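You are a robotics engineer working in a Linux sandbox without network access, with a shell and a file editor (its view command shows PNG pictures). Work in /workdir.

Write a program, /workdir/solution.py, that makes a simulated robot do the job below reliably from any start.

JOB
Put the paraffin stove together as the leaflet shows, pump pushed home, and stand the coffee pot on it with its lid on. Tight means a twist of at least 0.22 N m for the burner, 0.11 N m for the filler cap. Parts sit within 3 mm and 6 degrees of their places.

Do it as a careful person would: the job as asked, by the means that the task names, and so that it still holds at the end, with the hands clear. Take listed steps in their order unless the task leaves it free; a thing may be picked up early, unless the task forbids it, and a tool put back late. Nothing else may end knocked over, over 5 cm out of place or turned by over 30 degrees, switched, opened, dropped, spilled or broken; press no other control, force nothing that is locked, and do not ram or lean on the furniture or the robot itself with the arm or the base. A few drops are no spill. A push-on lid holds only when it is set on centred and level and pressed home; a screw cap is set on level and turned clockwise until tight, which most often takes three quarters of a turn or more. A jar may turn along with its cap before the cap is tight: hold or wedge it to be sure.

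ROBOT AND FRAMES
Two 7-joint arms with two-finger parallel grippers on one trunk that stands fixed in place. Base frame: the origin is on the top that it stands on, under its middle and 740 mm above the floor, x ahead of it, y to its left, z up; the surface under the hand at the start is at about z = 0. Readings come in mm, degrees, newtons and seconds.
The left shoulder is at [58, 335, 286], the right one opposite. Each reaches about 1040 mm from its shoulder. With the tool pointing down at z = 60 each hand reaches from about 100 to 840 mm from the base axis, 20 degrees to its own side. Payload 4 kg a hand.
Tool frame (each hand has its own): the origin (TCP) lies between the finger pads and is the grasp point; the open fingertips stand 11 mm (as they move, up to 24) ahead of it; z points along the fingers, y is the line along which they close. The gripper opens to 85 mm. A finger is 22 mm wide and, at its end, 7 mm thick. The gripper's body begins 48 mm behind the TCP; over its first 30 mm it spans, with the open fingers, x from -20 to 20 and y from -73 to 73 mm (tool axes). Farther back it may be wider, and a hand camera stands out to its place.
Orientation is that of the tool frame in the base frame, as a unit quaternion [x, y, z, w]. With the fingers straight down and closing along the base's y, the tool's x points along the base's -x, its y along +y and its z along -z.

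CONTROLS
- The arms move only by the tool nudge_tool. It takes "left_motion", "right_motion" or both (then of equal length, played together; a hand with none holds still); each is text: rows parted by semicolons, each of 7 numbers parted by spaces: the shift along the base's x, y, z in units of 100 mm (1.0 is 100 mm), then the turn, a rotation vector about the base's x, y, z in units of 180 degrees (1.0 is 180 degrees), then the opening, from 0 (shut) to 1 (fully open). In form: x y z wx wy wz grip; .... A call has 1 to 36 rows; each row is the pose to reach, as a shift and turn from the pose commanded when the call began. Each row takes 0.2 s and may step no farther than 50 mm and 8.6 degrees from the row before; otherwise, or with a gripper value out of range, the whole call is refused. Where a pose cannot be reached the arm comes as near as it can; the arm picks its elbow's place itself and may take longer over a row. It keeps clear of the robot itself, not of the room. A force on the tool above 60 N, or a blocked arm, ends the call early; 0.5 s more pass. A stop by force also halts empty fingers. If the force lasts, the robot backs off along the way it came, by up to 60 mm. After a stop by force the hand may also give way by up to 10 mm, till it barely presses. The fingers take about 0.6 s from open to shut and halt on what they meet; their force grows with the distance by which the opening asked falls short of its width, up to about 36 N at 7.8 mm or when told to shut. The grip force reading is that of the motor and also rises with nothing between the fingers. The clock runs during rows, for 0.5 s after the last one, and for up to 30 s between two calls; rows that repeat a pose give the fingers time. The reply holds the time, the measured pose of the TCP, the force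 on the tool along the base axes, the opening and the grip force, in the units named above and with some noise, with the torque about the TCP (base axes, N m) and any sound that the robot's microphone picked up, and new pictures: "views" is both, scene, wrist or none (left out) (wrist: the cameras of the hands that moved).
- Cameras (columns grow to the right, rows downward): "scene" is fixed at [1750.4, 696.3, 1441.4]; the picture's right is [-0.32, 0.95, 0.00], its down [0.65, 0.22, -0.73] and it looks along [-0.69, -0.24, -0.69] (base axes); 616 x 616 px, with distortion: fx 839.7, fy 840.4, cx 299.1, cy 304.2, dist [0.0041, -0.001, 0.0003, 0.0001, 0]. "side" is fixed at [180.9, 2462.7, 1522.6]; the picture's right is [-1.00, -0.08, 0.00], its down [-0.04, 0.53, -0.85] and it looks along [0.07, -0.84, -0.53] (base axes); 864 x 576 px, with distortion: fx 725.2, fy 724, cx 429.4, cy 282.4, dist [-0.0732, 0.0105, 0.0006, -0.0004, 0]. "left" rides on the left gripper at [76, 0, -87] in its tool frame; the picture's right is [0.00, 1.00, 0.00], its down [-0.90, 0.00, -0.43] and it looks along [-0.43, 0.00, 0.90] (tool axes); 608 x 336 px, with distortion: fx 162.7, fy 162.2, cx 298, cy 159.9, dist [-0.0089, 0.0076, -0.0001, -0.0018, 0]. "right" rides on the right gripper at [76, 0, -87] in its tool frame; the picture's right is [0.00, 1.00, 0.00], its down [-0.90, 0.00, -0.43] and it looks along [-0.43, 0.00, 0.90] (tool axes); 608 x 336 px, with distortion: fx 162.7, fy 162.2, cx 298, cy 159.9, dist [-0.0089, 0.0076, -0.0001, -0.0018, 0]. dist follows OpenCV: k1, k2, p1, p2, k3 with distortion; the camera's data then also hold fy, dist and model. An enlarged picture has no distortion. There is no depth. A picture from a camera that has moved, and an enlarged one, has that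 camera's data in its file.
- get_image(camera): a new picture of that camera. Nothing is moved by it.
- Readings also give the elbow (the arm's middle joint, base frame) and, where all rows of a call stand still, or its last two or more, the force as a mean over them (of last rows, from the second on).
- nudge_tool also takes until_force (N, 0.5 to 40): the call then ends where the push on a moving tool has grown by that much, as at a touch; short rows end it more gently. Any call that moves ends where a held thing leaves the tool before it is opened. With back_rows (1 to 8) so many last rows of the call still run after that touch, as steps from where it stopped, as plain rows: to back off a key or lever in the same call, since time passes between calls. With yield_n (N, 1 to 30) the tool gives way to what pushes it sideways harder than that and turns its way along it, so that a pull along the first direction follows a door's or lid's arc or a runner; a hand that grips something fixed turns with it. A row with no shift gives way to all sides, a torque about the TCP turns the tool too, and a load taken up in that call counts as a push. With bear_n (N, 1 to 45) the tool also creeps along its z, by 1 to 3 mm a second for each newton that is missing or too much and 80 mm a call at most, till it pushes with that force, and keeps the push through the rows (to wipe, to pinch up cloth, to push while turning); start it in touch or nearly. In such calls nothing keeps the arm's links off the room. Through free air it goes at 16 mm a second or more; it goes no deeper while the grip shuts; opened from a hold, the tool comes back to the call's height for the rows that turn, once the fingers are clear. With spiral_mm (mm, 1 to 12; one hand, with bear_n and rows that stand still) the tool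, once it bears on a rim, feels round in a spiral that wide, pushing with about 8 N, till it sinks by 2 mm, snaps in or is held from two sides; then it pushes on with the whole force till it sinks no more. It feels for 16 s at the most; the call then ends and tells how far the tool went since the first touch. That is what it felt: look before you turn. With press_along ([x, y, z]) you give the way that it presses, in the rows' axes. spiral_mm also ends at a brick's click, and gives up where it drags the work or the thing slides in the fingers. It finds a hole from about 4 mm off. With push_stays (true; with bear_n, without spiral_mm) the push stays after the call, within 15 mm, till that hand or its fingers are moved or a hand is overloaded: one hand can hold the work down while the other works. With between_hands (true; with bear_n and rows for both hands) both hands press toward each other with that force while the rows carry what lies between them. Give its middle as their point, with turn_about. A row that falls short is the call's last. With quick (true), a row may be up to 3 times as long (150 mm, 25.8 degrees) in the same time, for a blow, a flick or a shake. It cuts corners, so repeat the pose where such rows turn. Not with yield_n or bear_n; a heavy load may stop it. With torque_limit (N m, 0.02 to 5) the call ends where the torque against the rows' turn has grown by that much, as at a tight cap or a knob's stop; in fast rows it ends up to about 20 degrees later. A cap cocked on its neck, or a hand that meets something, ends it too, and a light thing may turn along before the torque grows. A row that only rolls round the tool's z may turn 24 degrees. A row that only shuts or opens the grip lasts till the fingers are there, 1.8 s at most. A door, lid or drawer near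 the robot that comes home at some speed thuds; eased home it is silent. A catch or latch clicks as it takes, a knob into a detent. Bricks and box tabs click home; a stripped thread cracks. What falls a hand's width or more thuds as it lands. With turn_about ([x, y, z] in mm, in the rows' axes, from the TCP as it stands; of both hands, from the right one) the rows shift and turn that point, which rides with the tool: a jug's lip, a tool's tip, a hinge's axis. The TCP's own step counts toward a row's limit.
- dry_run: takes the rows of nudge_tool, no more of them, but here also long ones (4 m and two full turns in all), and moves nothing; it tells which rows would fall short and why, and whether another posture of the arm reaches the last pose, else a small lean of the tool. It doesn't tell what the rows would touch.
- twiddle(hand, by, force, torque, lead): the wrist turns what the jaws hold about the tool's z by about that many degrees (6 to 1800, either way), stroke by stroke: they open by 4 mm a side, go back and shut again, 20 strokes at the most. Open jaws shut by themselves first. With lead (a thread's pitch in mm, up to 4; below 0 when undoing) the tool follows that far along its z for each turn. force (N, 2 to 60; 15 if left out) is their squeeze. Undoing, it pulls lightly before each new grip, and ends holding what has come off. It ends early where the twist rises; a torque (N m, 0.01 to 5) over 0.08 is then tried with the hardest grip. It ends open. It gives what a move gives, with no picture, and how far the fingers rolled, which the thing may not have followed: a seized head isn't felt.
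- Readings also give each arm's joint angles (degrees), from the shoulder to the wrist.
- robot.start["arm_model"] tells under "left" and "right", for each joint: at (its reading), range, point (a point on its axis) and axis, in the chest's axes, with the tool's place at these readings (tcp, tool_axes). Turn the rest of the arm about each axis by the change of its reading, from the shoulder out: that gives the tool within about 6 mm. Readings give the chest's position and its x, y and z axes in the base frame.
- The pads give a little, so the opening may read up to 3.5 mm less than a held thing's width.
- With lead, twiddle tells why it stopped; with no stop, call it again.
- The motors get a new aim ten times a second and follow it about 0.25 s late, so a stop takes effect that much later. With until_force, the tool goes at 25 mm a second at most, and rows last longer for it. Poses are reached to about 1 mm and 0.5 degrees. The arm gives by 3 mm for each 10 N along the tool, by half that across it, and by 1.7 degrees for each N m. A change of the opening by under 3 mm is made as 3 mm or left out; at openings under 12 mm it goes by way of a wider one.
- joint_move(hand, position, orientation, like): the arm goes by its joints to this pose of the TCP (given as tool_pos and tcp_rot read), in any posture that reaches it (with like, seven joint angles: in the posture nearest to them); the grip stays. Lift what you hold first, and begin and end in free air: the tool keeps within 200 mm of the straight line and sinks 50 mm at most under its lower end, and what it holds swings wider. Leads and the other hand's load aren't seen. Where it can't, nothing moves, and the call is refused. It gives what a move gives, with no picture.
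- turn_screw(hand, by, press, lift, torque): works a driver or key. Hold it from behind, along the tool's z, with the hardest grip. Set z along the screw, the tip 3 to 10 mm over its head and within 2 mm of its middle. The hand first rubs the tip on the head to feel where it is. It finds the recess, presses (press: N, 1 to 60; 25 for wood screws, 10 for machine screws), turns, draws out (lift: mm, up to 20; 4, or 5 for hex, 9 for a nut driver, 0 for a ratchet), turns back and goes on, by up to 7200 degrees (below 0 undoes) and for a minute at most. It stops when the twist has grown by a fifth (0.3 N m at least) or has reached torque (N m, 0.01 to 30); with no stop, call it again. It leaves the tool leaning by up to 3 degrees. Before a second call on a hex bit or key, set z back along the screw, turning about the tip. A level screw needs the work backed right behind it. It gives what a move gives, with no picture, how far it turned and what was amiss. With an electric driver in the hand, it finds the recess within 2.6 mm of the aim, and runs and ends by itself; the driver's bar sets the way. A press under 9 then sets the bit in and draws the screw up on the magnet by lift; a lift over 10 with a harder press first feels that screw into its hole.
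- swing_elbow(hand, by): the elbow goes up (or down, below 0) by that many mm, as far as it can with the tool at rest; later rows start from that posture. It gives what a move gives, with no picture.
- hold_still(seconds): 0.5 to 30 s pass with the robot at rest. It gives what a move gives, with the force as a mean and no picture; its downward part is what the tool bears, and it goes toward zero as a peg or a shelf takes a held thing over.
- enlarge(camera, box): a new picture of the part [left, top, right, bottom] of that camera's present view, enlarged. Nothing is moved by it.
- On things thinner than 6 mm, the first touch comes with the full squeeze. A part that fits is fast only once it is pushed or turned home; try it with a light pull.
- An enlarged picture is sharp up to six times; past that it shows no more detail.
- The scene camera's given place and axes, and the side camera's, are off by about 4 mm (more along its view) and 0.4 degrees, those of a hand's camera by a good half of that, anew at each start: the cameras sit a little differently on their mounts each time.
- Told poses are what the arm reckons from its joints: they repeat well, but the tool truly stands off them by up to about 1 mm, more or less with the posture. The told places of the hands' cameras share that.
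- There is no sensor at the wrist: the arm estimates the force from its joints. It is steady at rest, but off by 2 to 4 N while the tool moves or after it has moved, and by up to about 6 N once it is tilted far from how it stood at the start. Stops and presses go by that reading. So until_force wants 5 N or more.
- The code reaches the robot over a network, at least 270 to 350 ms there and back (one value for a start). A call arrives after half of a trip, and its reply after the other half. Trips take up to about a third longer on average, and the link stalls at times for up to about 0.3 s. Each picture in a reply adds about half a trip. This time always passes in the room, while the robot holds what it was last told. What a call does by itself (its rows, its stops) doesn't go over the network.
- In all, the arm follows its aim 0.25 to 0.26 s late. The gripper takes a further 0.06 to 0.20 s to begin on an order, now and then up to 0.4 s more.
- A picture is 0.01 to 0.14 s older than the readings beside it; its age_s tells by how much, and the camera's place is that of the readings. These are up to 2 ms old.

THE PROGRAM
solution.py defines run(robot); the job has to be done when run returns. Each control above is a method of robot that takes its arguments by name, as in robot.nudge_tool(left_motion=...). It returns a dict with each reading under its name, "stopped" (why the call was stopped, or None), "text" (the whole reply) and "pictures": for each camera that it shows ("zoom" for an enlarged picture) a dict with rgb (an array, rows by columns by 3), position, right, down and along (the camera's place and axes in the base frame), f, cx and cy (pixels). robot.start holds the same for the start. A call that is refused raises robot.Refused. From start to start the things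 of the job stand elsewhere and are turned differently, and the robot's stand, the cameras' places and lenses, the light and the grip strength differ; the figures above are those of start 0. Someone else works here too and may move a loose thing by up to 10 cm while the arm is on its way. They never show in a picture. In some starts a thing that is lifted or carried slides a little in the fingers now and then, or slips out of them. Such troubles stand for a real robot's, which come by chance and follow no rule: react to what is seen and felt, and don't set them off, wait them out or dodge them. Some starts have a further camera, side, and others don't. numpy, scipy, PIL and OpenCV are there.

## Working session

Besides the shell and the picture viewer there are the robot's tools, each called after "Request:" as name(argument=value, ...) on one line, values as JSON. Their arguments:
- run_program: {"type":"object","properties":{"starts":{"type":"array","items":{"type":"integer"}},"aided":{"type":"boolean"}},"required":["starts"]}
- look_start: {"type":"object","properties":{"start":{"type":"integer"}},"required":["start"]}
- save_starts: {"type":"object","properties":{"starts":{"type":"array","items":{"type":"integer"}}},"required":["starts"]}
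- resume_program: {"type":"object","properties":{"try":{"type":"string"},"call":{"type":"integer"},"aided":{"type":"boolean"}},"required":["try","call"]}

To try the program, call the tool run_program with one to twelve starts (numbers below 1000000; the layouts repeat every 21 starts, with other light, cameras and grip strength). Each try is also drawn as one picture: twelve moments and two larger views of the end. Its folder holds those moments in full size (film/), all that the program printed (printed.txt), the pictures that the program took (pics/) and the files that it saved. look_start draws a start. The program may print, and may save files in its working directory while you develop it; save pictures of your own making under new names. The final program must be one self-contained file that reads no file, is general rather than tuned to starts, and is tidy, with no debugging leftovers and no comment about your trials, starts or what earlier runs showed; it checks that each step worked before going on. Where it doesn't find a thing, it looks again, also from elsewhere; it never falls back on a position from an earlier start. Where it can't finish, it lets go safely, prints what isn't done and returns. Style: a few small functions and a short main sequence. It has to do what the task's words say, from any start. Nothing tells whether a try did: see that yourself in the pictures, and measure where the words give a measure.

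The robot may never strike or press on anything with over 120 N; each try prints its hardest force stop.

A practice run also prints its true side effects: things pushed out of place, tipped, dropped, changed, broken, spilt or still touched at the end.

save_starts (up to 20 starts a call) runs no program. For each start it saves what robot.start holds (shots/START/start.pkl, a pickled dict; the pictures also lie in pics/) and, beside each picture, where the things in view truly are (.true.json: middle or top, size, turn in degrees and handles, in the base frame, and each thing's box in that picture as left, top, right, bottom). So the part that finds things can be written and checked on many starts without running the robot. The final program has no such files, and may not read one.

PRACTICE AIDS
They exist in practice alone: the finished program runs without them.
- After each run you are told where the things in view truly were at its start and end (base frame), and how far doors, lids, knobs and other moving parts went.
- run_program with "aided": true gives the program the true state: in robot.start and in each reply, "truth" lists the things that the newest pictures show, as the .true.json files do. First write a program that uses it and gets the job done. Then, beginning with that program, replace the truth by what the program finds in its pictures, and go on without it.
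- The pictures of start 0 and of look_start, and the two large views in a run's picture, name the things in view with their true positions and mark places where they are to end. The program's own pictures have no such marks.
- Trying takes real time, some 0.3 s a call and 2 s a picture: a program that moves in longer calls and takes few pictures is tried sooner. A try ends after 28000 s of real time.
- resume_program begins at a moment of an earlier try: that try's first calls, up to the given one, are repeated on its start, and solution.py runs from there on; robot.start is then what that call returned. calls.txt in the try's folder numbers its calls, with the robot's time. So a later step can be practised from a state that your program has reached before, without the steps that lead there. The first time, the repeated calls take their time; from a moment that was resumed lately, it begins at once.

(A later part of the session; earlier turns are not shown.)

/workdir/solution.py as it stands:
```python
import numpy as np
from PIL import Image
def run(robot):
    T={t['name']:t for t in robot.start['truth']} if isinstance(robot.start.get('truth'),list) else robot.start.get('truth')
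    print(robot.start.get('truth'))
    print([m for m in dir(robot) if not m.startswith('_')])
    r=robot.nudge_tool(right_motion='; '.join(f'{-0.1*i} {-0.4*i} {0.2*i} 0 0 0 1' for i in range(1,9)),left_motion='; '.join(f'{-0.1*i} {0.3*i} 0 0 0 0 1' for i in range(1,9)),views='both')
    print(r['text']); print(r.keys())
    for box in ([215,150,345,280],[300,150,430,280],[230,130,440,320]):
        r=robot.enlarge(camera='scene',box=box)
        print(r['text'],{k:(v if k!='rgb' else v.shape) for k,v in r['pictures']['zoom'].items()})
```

View /workdir/runs/003_start1/pics/004_zoom.png

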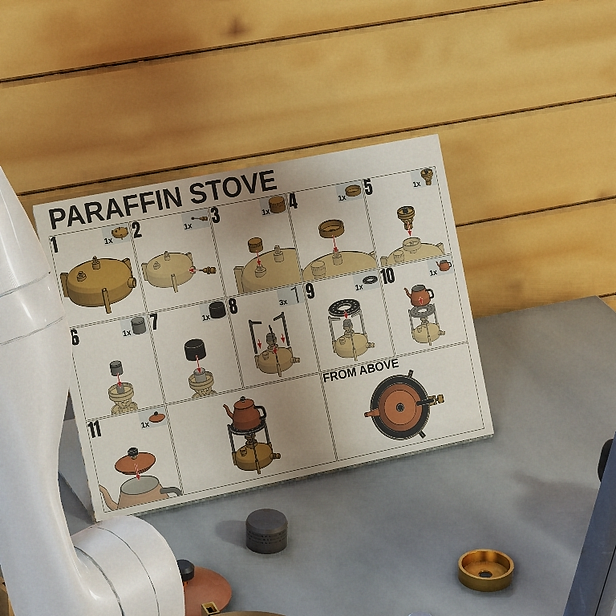

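View /workdir/runs/003_start1/film.png

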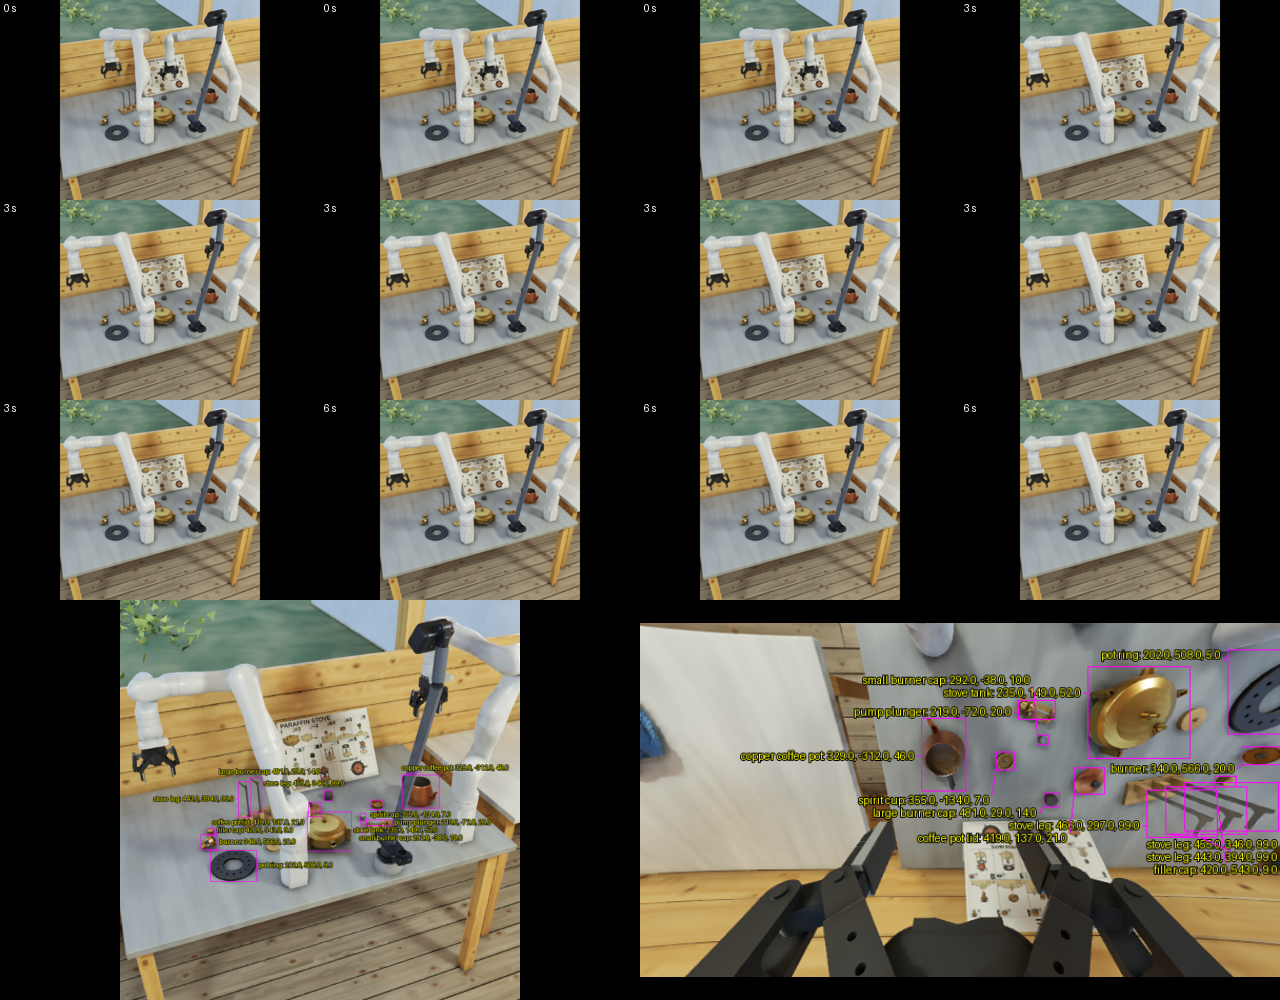

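```bash
cd /workdir; mkdir -p dev; cat > dev/base0.py <<'E'
import numpy as np, cv2, pickle
from scipy.spatial.transform import Rotation as Rot
np.set_printoptions(precision=1,suppress=True,linewidth=200)
CAM=np.array([76.,0,-87]); ALONG=np.array([-0.4311,0,0.9023])
def down(yaw=0,pitch=0,roll=0):
    return Rot.from_euler('xyz',[roll,pitch,yaw],degrees=True)*Rot.from_quat([0,1,0,0])
class Arm:
    def __init__(s,robot,side,st):
        s.robot,s.side,s.st=robot,side,st; s.grip=st['r'][side+'_opening']/85.1
        s.grip=min(1,s.grip)
    @property
    def p(s): return np.array(s.st['r'][s.side+'_tool_pos'])
    @property
    def R(s): return Rot.from_quat(s.st['r'][s.side+'_tcp_rot'])
    def rows(s,rows,**kw):
        txt='; '.join(' '.join(f'{v:.5f}' for v in [*(np.array(d)/100),*(np.array(w)/np.pi),g]) for d,w,g in rows)
        r=s.robot.nudge_tool(**{s.side+'_motion':txt},**kw); s.st['r']=r
        if r['stopped']: print('STOP',r['stopped'])
        return r
    def go(s,p=None,R=None,grip=None,step=40,hold=0,**kw):
        if grip is not None: s.grip=grip
        p=s.p if p is None else np.array(p,float); R=s.R if R is None else R
        d=p-s.p; w=(R*s.R.inv()).as_rotvec()
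        n=int(max(1,np.ceil(np.linalg.norm(d)/step),np.ceil(np.degrees(np.linalg.norm(w))/8)))
        rows=[(d*i/n,w*i/n,s.grip) for i in range(1,n+1)]
        return s.rows(rows+rows[-1:]*hold,**kw)
    def look(s,target,dist,yaw=0,pitch=0,roll=0):
        R=down(yaw,pitch,roll)
        p=np.array(target)-R.apply(ALONG)*dist-R.apply(CAM)
        s.go(p,R); r=s.go(p,R,views='wrist')
        print('look',target,'err',s.p-p,np.degrees((R*s.R.inv()).magnitude()).round(1))
        return r['pictures'][s.side]
    def zoom(s,pic,target,half):
        v=np.array(target)-pic['position']; z=v@pic['along']
        u=pic['cx']+pic['f']*(v@pic['right'])/z; w=pic['cy']+pic['f']*(v@pic['down'])/z
        h=half*pic['f']/z
        box=[int(max(0,u-h*1.8)),int(max(0,w-h)),int(min(608,u+h*1.8)),int(min(336,w+h))]
        r=s.robot.enlarge(camera=s.side,box=box); print(box,r['text'],r['pictures']['zoom']['rgb'].shape)
        return r['pictures']['zoom']
def setup(robot):
    st={'r':robot.start}
    T={}
    for t in robot.start.get('truth',[]): T.setdefault(t['name'],[]).append(t)
    return Arm(robot,'left',st),Arm(robot,'right',st),T
E
cat > dev/e1.py <<'E'
def run(robot):
    L,R,T=setup(robot)
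    L.go([350,650,350])
    pic=R.look([645,-41,133],270,0,-35)
    for y in (90,-41,-170):
        for x,z in ((680,190),(620,75)):
            R.zoom(pic,[x,y,z],62)
    R.go([300,0,300],down())
    for yaw,pitch in ((0,25),(0,-25),(60,-20),(120,-20),(-60,-20)):
        pic=R.look([235,149,60],260,yaw,pitch)
        R.zoom(pic,[235,149,60],105)
E
cat dev/base0.py dev/e1.py > solution.py
```

```text
(no output)
```

Request:
run_program(starts=[1], aided=true)

```text
start 1: the program ran to its end; ended at 36 s after 25 calls; force stops 0; side effects: none; picture: runs/004_start1/film.png
truly, at the start (base frame, mm): stove tank middle [235.0, 149.0, 52.0], turned 179.0 degrees; pump plunger middle [219.0, -72.0, 20.0], turned -16.0 degrees; spirit cup middle [355.0, -134.0, 7.0], turned 160.0 degrees; small burner cap middle [292.0, -38.0, 10.0], turned 137.0 degrees; large burner cap middle [481.0, 29.0, 14.0], turned 154.0 degrees; stove leg middle [466.0, 297.0, 99.0], turned -167.0 degrees; stove leg middle [455.0, 346.0, 99.0], turned -167.0 degrees; stove leg middle [443.0, 394.0, 99.0], turned -167.0 degrees; pot ring middle [202.0, 508.0, 5.0], turned 1.0 degrees; copper coffee pot middle [329.0, -312.0, 46.0], turned 16.0 degrees; coffee pot lid middle [419.0, 137.0, 21.0], turned -71.0 degrees; filler cap middle [420.0, 543.0, 9.0], turned -49.0 degrees; burner middle [340.0, 566.0, 20.0], turned 90.0 degrees; pump rest middle [220.0, -71.0, 11.0], turned -107.0 degrees; leg stand middle [449.0, 344.0, 23.0], turned -77.0 degrees; stove leaflet middle [665.0, -41.0, 133.0], turned -89.0 degrees
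truly, at the end (base frame, mm): stove tank middle [235.0, 149.0, 52.0], turned 179.0 degrees; pump plunger middle [219.0, -72.0, 20.0], turned -16.0 degrees; spirit cup middle [355.0, -134.0, 7.0], turned 160.0 degrees; small burner cap middle [292.0, -38.0, 10.0], turned 137.0 degrees; large burner cap middle [481.0, 29.0, 14.0], turned 154.0 degrees; stove leg middle [466.0, 297.0, 99.0], turned -167.0 degrees; stove leg middle [455.0, 346.0, 99.0], turned -167.0 degrees; stove leg middle [443.0, 394.0, 99.0], turned -167.0 degrees; pot ring middle [202.0, 508.0, 5.0], turned 1.0 degrees; copper coffee pot middle [329.0, -312.0, 46.0], turned 16.0 degrees; coffee pot lid middle [419.0, 137.0, 21.0], turned -71.0 degrees; filler cap middle [420.0, 543.0, 9.0], turned -49.0 degrees; burner middle [340.0, 566.0, 20.0], turned 90.0 degrees; burner peg middle [245.0, 345.0, 12.0], turned -90.0 degrees; pump rest middle [220.0, -71.0, 11.0], turned -107.0 degrees; leg stand middle [449.0, 344.0, 23.0], turned -77.0 degrees
look [645, -41, 133] err [-0.1 -0.6 -0.3] 0.2
[309, 163, 442, 237] 4.46 times; it has an f, cx and cy of its own (333, 608, 3)
[309, 86, 440, 159] 4.52 times; it has an f, cx and cy of its own (333, 608, 3)
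[231, 162, 364, 236] 4.47 times; it has an f, cx and cy of its own (333, 608, 3)
[232, 86, 363, 159] 4.53 times; it has an f, cx and cy of its own (333, 608, 3)
[154, 162, 287, 236] 4.48 times; it has an f, cx and cy of its own (333, 608, 3)
[156, 86, 287, 159] 4.54 times; it has an f, cx and cy of its own (333, 608, 3)
look [235, 149, 60] err [-0.6 -0.5  0.5] 0.2
[180, 94, 416, 225] 2.52 times; it has an f, cx and cy of its own (333, 608, 3)
look [235, 149, 60] err [-0.3  0.4 -0.1] 0.1
[179, 94, 415, 225] 2.52 times; it has an f, cx and cy of its own (333, 608, 3)
look [235, 149, 60] err [ 0.9 -0.5 -1. ] 0.5
[179, 94, 416, 226] 2.50 times; it has an f, cx and cy of its own (333, 608, 3)
look [235, 149, 60] err [-2.1 -0.6 -0.5] 0.3
[178, 93, 414, 225] 2.50 times; it has an f, cx and cy of its own (333, 608, 3)
look [235, 149, 60] err [ 14.2 -20.6   0.4] 26.9
[149, 72, 407, 216] 2.29 times; it has an f, cx and cy of its own (333, 608, 3)
```

```bash
cd /workdir; cat > dev/mont.py <<'E'
import sys,glob
from PIL import Image, ImageDraw
# usage: mont.py out cols scale rot files...
out,cols,scale,rot=sys.argv[1],int(sys.argv[2]),float(sys.argv[3]),int(sys.argv[4]); fs=sys.argv[5:]
ims=[]
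for f in fs:
    im=Image.open(f).convert('RGB').rotate(rot,expand=True); im=im.resize((int(im.width*scale),int(im.height*scale)),Image.LANCZOS)
    ImageDraw.Draw(im).text((3,3),f.split('/')[-1],fill=(255,0,255)); ims.append(im)
w=max(i.width for i in ims);h=max(i.height for i in ims)
M=Image.new('RGB',(w*cols,h*((len(ims)+cols-1)//cols)))
for k,i in enumerate(ims): M.paste(i,(k%cols*w,k//cols*h))
M.save(out)
E
ls runs/004_start1/pics/*zoom.png; P=runs/004_start1/pics; python3 dev/mont.py tmp/a.png 3 1.05 180 $P/00{2,4,6,3,5,7}_zoom.png; python3 dev/mont.py tmp/b.png 2 1.3 0 $P/009_zoom.png $P/01*_zoom.png
```

```text
runs/004_start1/pics/005_zoom.png
runs/004_start1/pics/006_zoom.png
runs/004_start1/pics/007_zoom.png
runs/004_start1/pics/008_zoom.png
runs/004_start1/pics/009_zoom.png
runs/004_start1/pics/010_zoom.png
runs/004_start1/pics/015_zoom.png
runs/004_start1/pics/019_zoom.png
runs/004_start1/pics/023_zoom.png
runs/004_start1/pics/027_zoom.png
runs/004_start1/pics/031_zoom.pngTraceback (most recent call last):
  File "/workdir/dev/mont.py", line 7, in <module>
    im=Image.open(f).convert('RGB').rotate(rot,expand=True); im=im.resize((int(im.width*scale),int(im.height*scale)),Image.LANCZOS)
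       ~~~~~~~~~~^^^
    fp = builtins.open(filename, "rb")
FileNotFoundError: [Errno 2] No such file or directory: 'runs/004_start1/pics/002_zoom.png'
```

View /workdir/tmp/a.png

```text
The path /workdir/tmp/a.png does not exist. Please provide a valid path.
```

View /workdir/tmp/b.png

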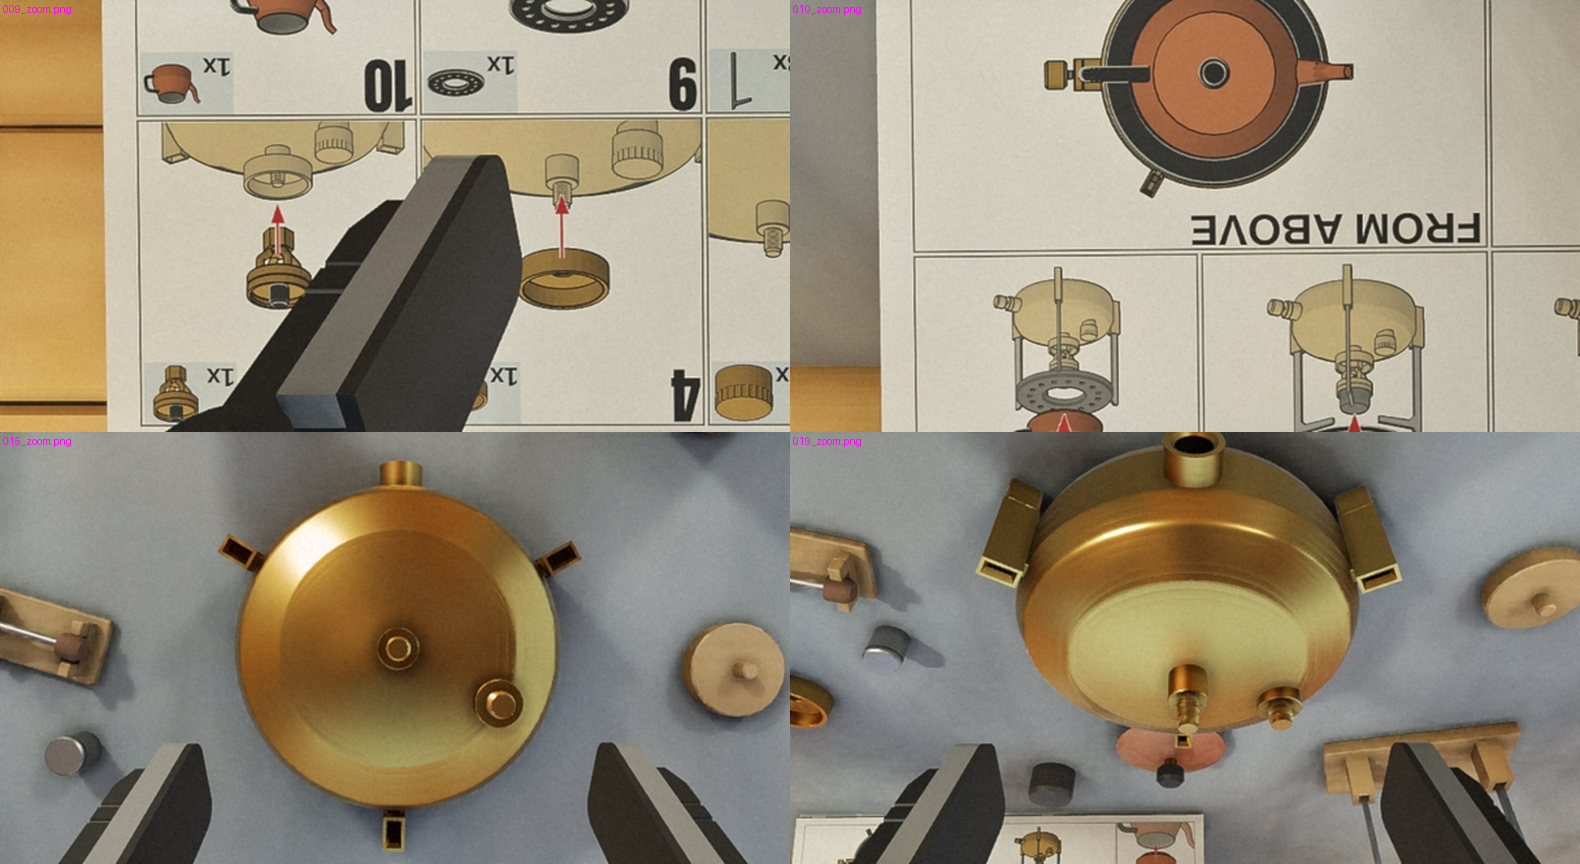

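```bash
cd /workdir; P=runs/004_start1/pics; python3 dev/mont.py tmp/a.png 3 1.05 180 $P/00{5,7,9,6,8}_zoom.png $P/010_zoom.png; python3 dev/mont.py tmp/b.png 2 1.2 180 $P/02{3,7}_zoom.png $P/031_zoom.png
```

```text
(no output)
```

View /workdir/tmp/a.png

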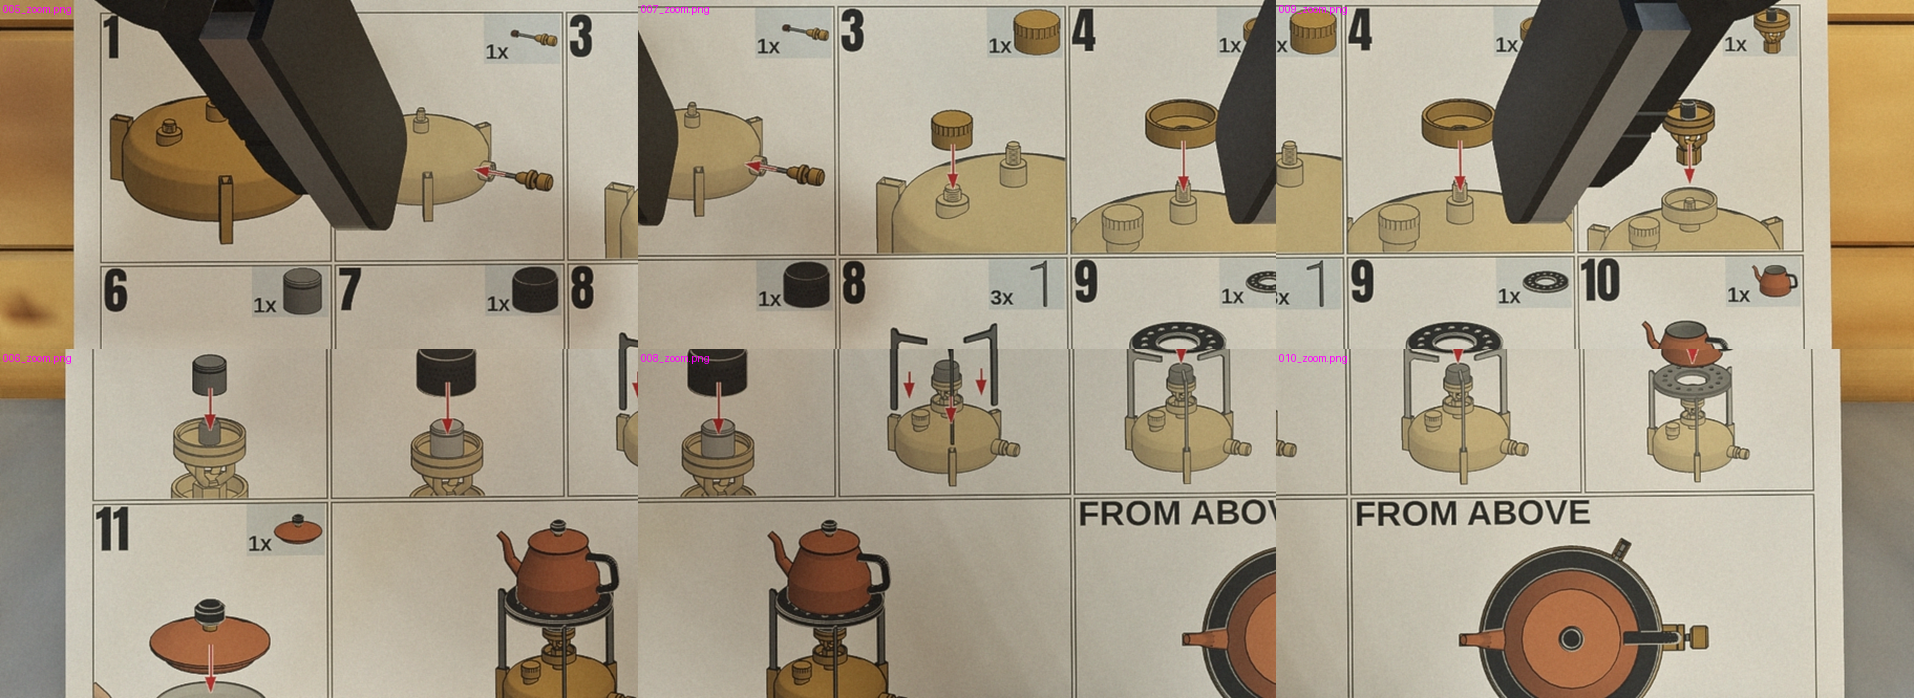

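View /workdir/tmp/b.png

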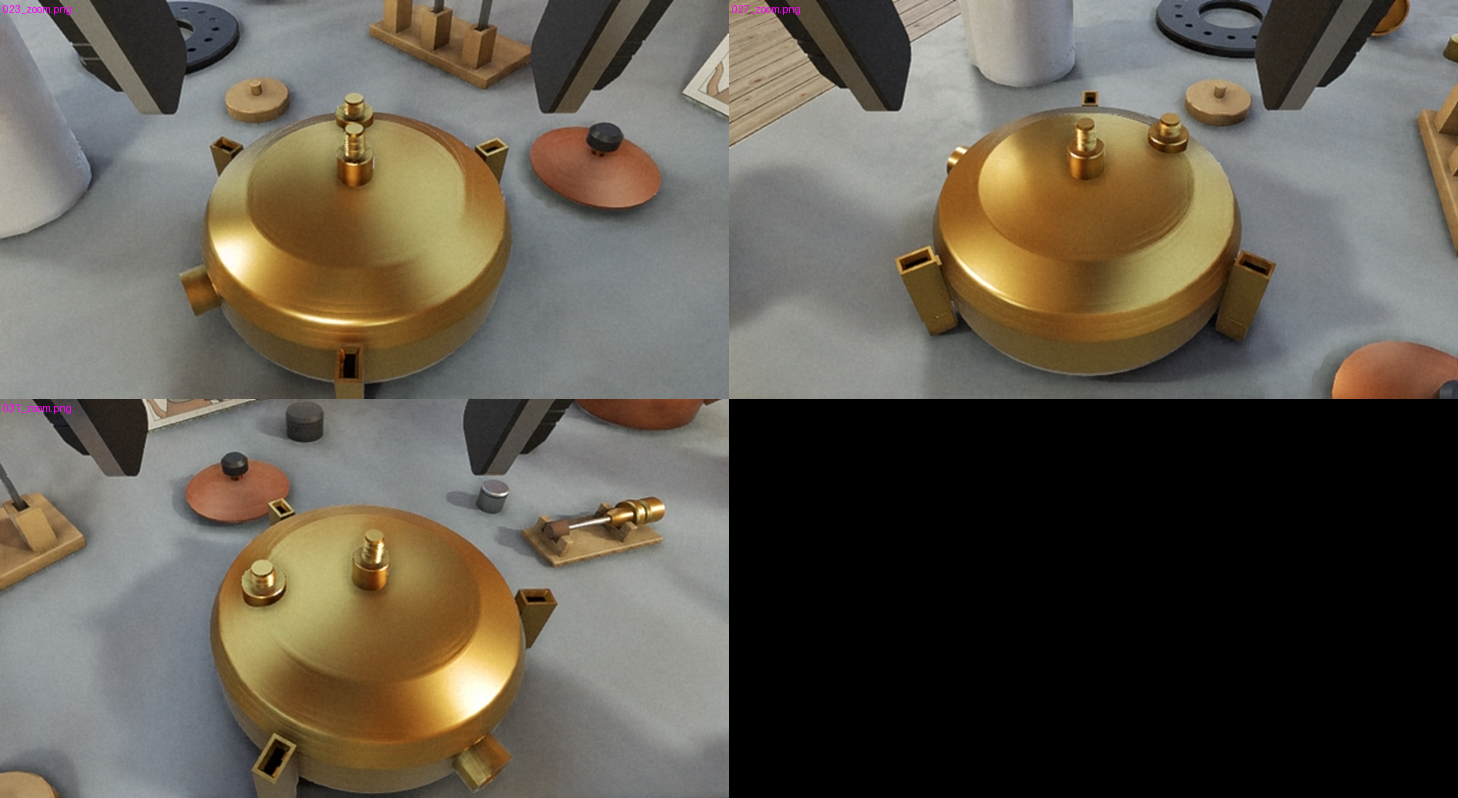

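```bash
cd /workdir; cat > dev/e1.py <<'E'
def run(robot):
    L,R,T=setup(robot)
    out={}
    def shots(A,name,c,half,views,dist=200):
        for yaw,pitch in views:
            A.go([A.p[0],A.p[1],300])
            Rr=down(yaw,pitch); p=np.array(c)-Rr.apply(ALONG)*dist-Rr.apply(CAM)
            A.go([p[0],p[1],300],Rr)
            pic=A.look(c,dist,yaw,pitch)
            out.setdefault(name,[]).append(dict(A.zoom(pic,c,half),p=A.p,q=A.R.as_quat(),side=A.side,full=pic))
    L.go([350,600,330])
    shots(R,'pump',[219,-72,20],38,[(74,25),(74,-25),(30,-15)],200)
    shots(R,'cup',[355,-134,7],34,[(0,25),(40,-20)],190)
    shots(R,'small',[292,-38,10],30,[(0,25),(40,-25)],190)
    shots(R,'large',[481,29,14],34,[(0,25),(40,-25)],190)
    shots(R,'lid',[419,137,20],55,[(0,25),(70,-25)],200)
    shots(R,'pot',[329,-312,50],90,[(106,25),(106,-30),(16,-30)],260)
    R.go([R.p[0],R.p[1],330]);R.go([330,-200,330],down())
    shots(L,'burner',[340,566,20],36,[(0,25),(0,-30),(-50,-25),(60,-10)],190)
    shots(L,'filler',[420,543,9],30,[(0,25),(0,-30)],190)
    shots(L,'ring',[202,508,5],95,[(-40,25),(-70,-15)],250)
    shots(L,'peg',[245,345,12],36,[(-40,25),(-90,-15)],200)
    shots(L,'legs',[455,346,110],95,[(13,-35),(-77,-35),(-40,-30)],330)
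    shots(L,'legtop',[455,346,175],60,[(-77,25),(-77,-30),(-40,-30)],220)
    pickle.dump(out,open('close.pkl','wb'))
E
cat dev/base0.py dev/e1.py > solution.py
```

```text
(no output)
```

Request:
run_program(starts=[1], aided=true)

```text
start 1: the program ran to its end; ended at 245 s after 153 calls; force stops 0; side effects: none; picture: runs/005_start1/film.png
truly, at the start (base frame, mm): stove tank middle [235.0, 149.0, 52.0], turned 179.0 degrees; pump plunger middle [219.0, -72.0, 20.0], turned -16.0 degrees; spirit cup middle [355.0, -134.0, 7.0], turned 160.0 degrees; small burner cap middle [292.0, -38.0, 10.0], turned 137.0 degrees; large burner cap middle [481.0, 29.0, 14.0], turned 154.0 degrees; stove leg middle [466.0, 297.0, 99.0], turned -167.0 degrees; stove leg middle [455.0, 346.0, 99.0], turned -167.0 degrees; stove leg middle [443.0, 394.0, 99.0], turned -167.0 degrees; pot ring middle [202.0, 508.0, 5.0], turned 1.0 degrees; copper coffee pot middle [329.0, -312.0, 46.0], turned 16.0 degrees; coffee pot lid middle [419.0, 137.0, 21.0], turned -71.0 degrees; filler cap middle [420.0, 543.0, 9.0], turned -49.0 degrees; burner middle [340.0, 566.0, 20.0], turned 90.0 degrees; pump rest middle [220.0, -71.0, 11.0], turned -107.0 degrees; leg stand middle [449.0, 344.0, 23.0], turned -77.0 degrees; stove leaflet middle [665.0, -41.0, 133.0], turned -89.0 degrees
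truly, at the end (base frame, mm): stove tank middle [235.0, 149.0, 52.0], turned 179.0 degrees; pump plunger middle [219.0, -72.0, 20.0], turned -16.0 degrees; spirit cup middle [355.0, -134.0, 7.0], turned 160.0 degrees; small burner cap middle [292.0, -38.0, 10.0], turned 137.0 degrees; large burner cap middle [481.0, 29.0, 14.0], turned 154.0 degrees; stove leg middle [466.0, 297.0, 99.0], turned -167.0 degrees; stove leg middle [455.0, 346.0, 99.0], turned -167.0 degrees; stove leg middle [443.0, 394.0, 99.0], turned -167.0 degrees; pot ring middle [202.0, 508.0, 5.0], turned 1.0 degrees; copper coffee pot middle [329.0, -312.0, 46.0], turned 16.0 degrees; coffee pot lid middle [419.0, 137.0, 21.0], turned -71.0 degrees; filler cap middle [420.0, 543.0, 9.0], turned -49.0 degrees; burner middle [340.0, 566.0, 20.0], turned 90.0 degrees; leg stand middle [449.0, 344.0, 23.0], turned -77.0 degrees; burner peg middle [245.0, 345.0, 12.0], turned -90.0 degrees; pump rest middle [220.0, -71.0, 11.0], turned -107.0 degrees
0] err [-0.1  0.1 -0.7] 0.4
[217, 114, 378, 204] 3.67 times; it has an f, cx and cy of its own (333, 608, 3)
look [329, -312, 50] err [0.3 0.1 0.6] 0.2
[197, 103, 399, 216] 2.92 times; it has an f, cx and cy of its own (333, 608, 3)
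look [329, -312, 50] err [-37.9 122.   82.2] 51.6
[209, 108, 384, 205] 3.41 times; it has an f, cx and cy of its own (333, 608, 3)
look [329, -312, 50] err [ -0.    0.3 130.8] 0.5
[218, 63, 376, 150] 3.80 times; it has an f, cx and cy of its own (333, 608, 3)
look [340, 566, 20] err [ 0.8 -0.4  1.3] 0.3
[243, 128, 354, 189] 5.43 times; it has an f, cx and cy of its own (333, 608, 3)
look [340, 566, 20] err [ 0.8 -0.5  0.2] 0.5
[243, 128, 354, 190] 5.34 times; it has an f, cx and cy of its own (333, 608, 3)
look [340, 566, 20] err [0.5 0.5 0.5] 0.4
[242, 128, 352, 190] 5.34 times; it has an f, cx and cy of its own (333, 608, 3)
look [340, 566, 20] err [-0.1  0.  -0.1] 0.2
[242, 129, 353, 191] 5.34 times; it has an f, cx and cy of its own (333, 608, 3)
look [420, 543, 9] err [0.5 0.5 0.3] 0.3
[251, 133, 344, 185] 6.36 times; it has an f, cx and cy of its own (333, 608, 3)
look [420, 543, 9] err [-0.4 -0.2  0.3] 0.3
[251, 134, 344, 185] 6.49 times; it has an f, cx and cy of its own (333, 608, 3)
look [202, 508, 5] err [ 0.6 -0.3 -0.4] 0.2
[186, 97, 409, 221] 2.66 times; it has an f, cx and cy of its own (333, 608, 3)
look [202, 508, 5] err [-0.6  0.8 -0.4] 0.4
[187, 99, 409, 222] 2.68 times; it has an f, cx and cy of its own (333, 608, 3)
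look [245, 345, 12] err [-0.1 -0.8  0.8] 0.5
[245, 129, 351, 188] 5.61 times; it has an f, cx and cy of its own (333, 608, 3)
look [245, 345, 12] err [ 0.4 -0.1  0.5] 0.5
[244, 130, 350, 188] 5.71 times; it has an f, cx and cy of its own (333, 608, 3)
look [455, 346, 110] err [-0.3 -0.2 20.9] 0.4
[216, 105, 380, 196] 3.63 times; it has an f, cx and cy of its own (333, 608, 3)
look [455, 346, 110] err [0.  0.6 0.7] 0.5
[214, 113, 382, 207] 3.52 times; it has an f, cx and cy of its own (333, 608, 3)
look [455, 346, 110] err [-0.5 -0.   0.7] 0.4
[213, 113, 381, 206] 3.55 times; it has an f, cx and cy of its own (333, 608, 3)
look [455, 346, 175] err [-0.6 -0.1  0.6] 0.4
[218, 115, 377, 204] 3.72 times; it has an f, cx and cy of its own (333, 608, 3)
look [455, 346, 175] err [ 0.2  0.8 -0.1] 0.2
[218, 115, 377, 204] 3.72 times; it has an f, cx and cy of its own (333, 608, 3)
look [455, 346, 175] err [-0.4 -0.3 -0.2] 0.2
[218, 115, 378, 204] 3.72 times; it has an f, cx and cy of its own (333, 608, 3)
```

```bash
cd /workdir; ls runs/005_start1; grep -v times runs/005_start1/printed.txt
```

```text
calls.txt
close.pkl
film
film.png
pics
printed.txt
solution.py
look [219, -72, 20] err [0.4 0.  0.3] 0.1
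look [219, -72, 20] err [ 1.4  1.2 89.3] 0.8
look [219, -72, 20] err [-0.1  0.  -0.1] 0.3
look [355, -134, 7] err [-0.2  0.2  0.1] 0.4
look [355, -134, 7] err [ 30.7  13.3 213.3] 33.0
look [292, -38, 10] err [0.9 0.2 0.9] 0.2
look [292, -38, 10] err [ 1.5  1.7 20.6] 0.6
look [481, 29, 14] err [-0.2  0.  -0.7] 0.2
look [481, 29, 14] err [0.9 0.6 0.4] 0.4
look [419, 137, 20] err [-0.6 -0.1 -0.4] 0.2
look [419, 137, 20] err [-0.1  0.1 -0.7] 0.4
look [329, -312, 50] err [0.3 0.1 0.6] 0.2
look [329, -312, 50] err [-37.9 122.   82.2] 51.6
look [329, -312, 50] err [ -0.    0.3 130.8] 0.5
look [340, 566, 20] err [ 0.8 -0.4  1.3] 0.3
look [340, 566, 20] err [ 0.8 -0.5  0.2] 0.5
look [340, 566, 20] err [0.5 0.5 0.5] 0.4
look [340, 566, 20] err [-0.1  0.  -0.1] 0.2
look [420, 543, 9] err [0.5 0.5 0.3] 0.3
look [420, 543, 9] err [-0.4 -0.2  0.3] 0.3
look [202, 508, 5] err [ 0.6 -0.3 -0.4] 0.2
look [202, 508, 5] err [-0.6  0.8 -0.4] 0.4
look [245, 345, 12] err [-0.1 -0.8  0.8] 0.5
look [245, 345, 12] err [ 0.4 -0.1  0.5] 0.5
look [455, 346, 110] err [-0.3 -0.2 20.9] 0.4
look [455, 346, 110] err [0.  0.6 0.7] 0.5
look [455, 346, 110] err [-0.5 -0.   0.7] 0.4
look [455, 346, 175] err [-0.6 -0.1  0.6] 0.4
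look [455, 346, 175] err [ 0.2  0.8 -0.1] 0.2
look [455, 346, 175] err [-0.4 -0.3 -0.2] 0.2
```

```bash
cd /workdir; cp runs/005_start1/close.pkl tmp/close1.pkl; cat > tmp/v.py <<'E'
import pickle,sys,numpy as np,cv2
d=pickle.load(open('tmp/close1.pkl','rb'))
def mont(items,out,cols=3):
    ims=[]
    for n,i in items:
        im=np.ascontiguousarray(d[n][i]['rgb'][::-1,::-1,::-1]); cv2.putText(im,f'{n}{i}',(3,15),0,.5,(255,0,255),1); ims.append(im)
    while len(ims)%cols: ims.append(ims[0]*0)
    cv2.imwrite(out,np.vstack([np.hstack(ims[i:i+cols]) for i in range(0,len(ims),cols)]))
mont([(n,i) for n in ('pump','cup','small','large','lid','filler') for i in range(len(d[n])) if (n,i)!=('cup',1)],'tmp/a.png')
mont([(n,i) for n in ('burner','peg','ring','pot') for i in range(len(d[n]))],'tmp/b.png')
mont([(n,i) for n in ('legs','legtop') for i in range(len(d[n]))],'tmp/c.png')
E
python3 tmp/v.py
```

```text
(no output)
```

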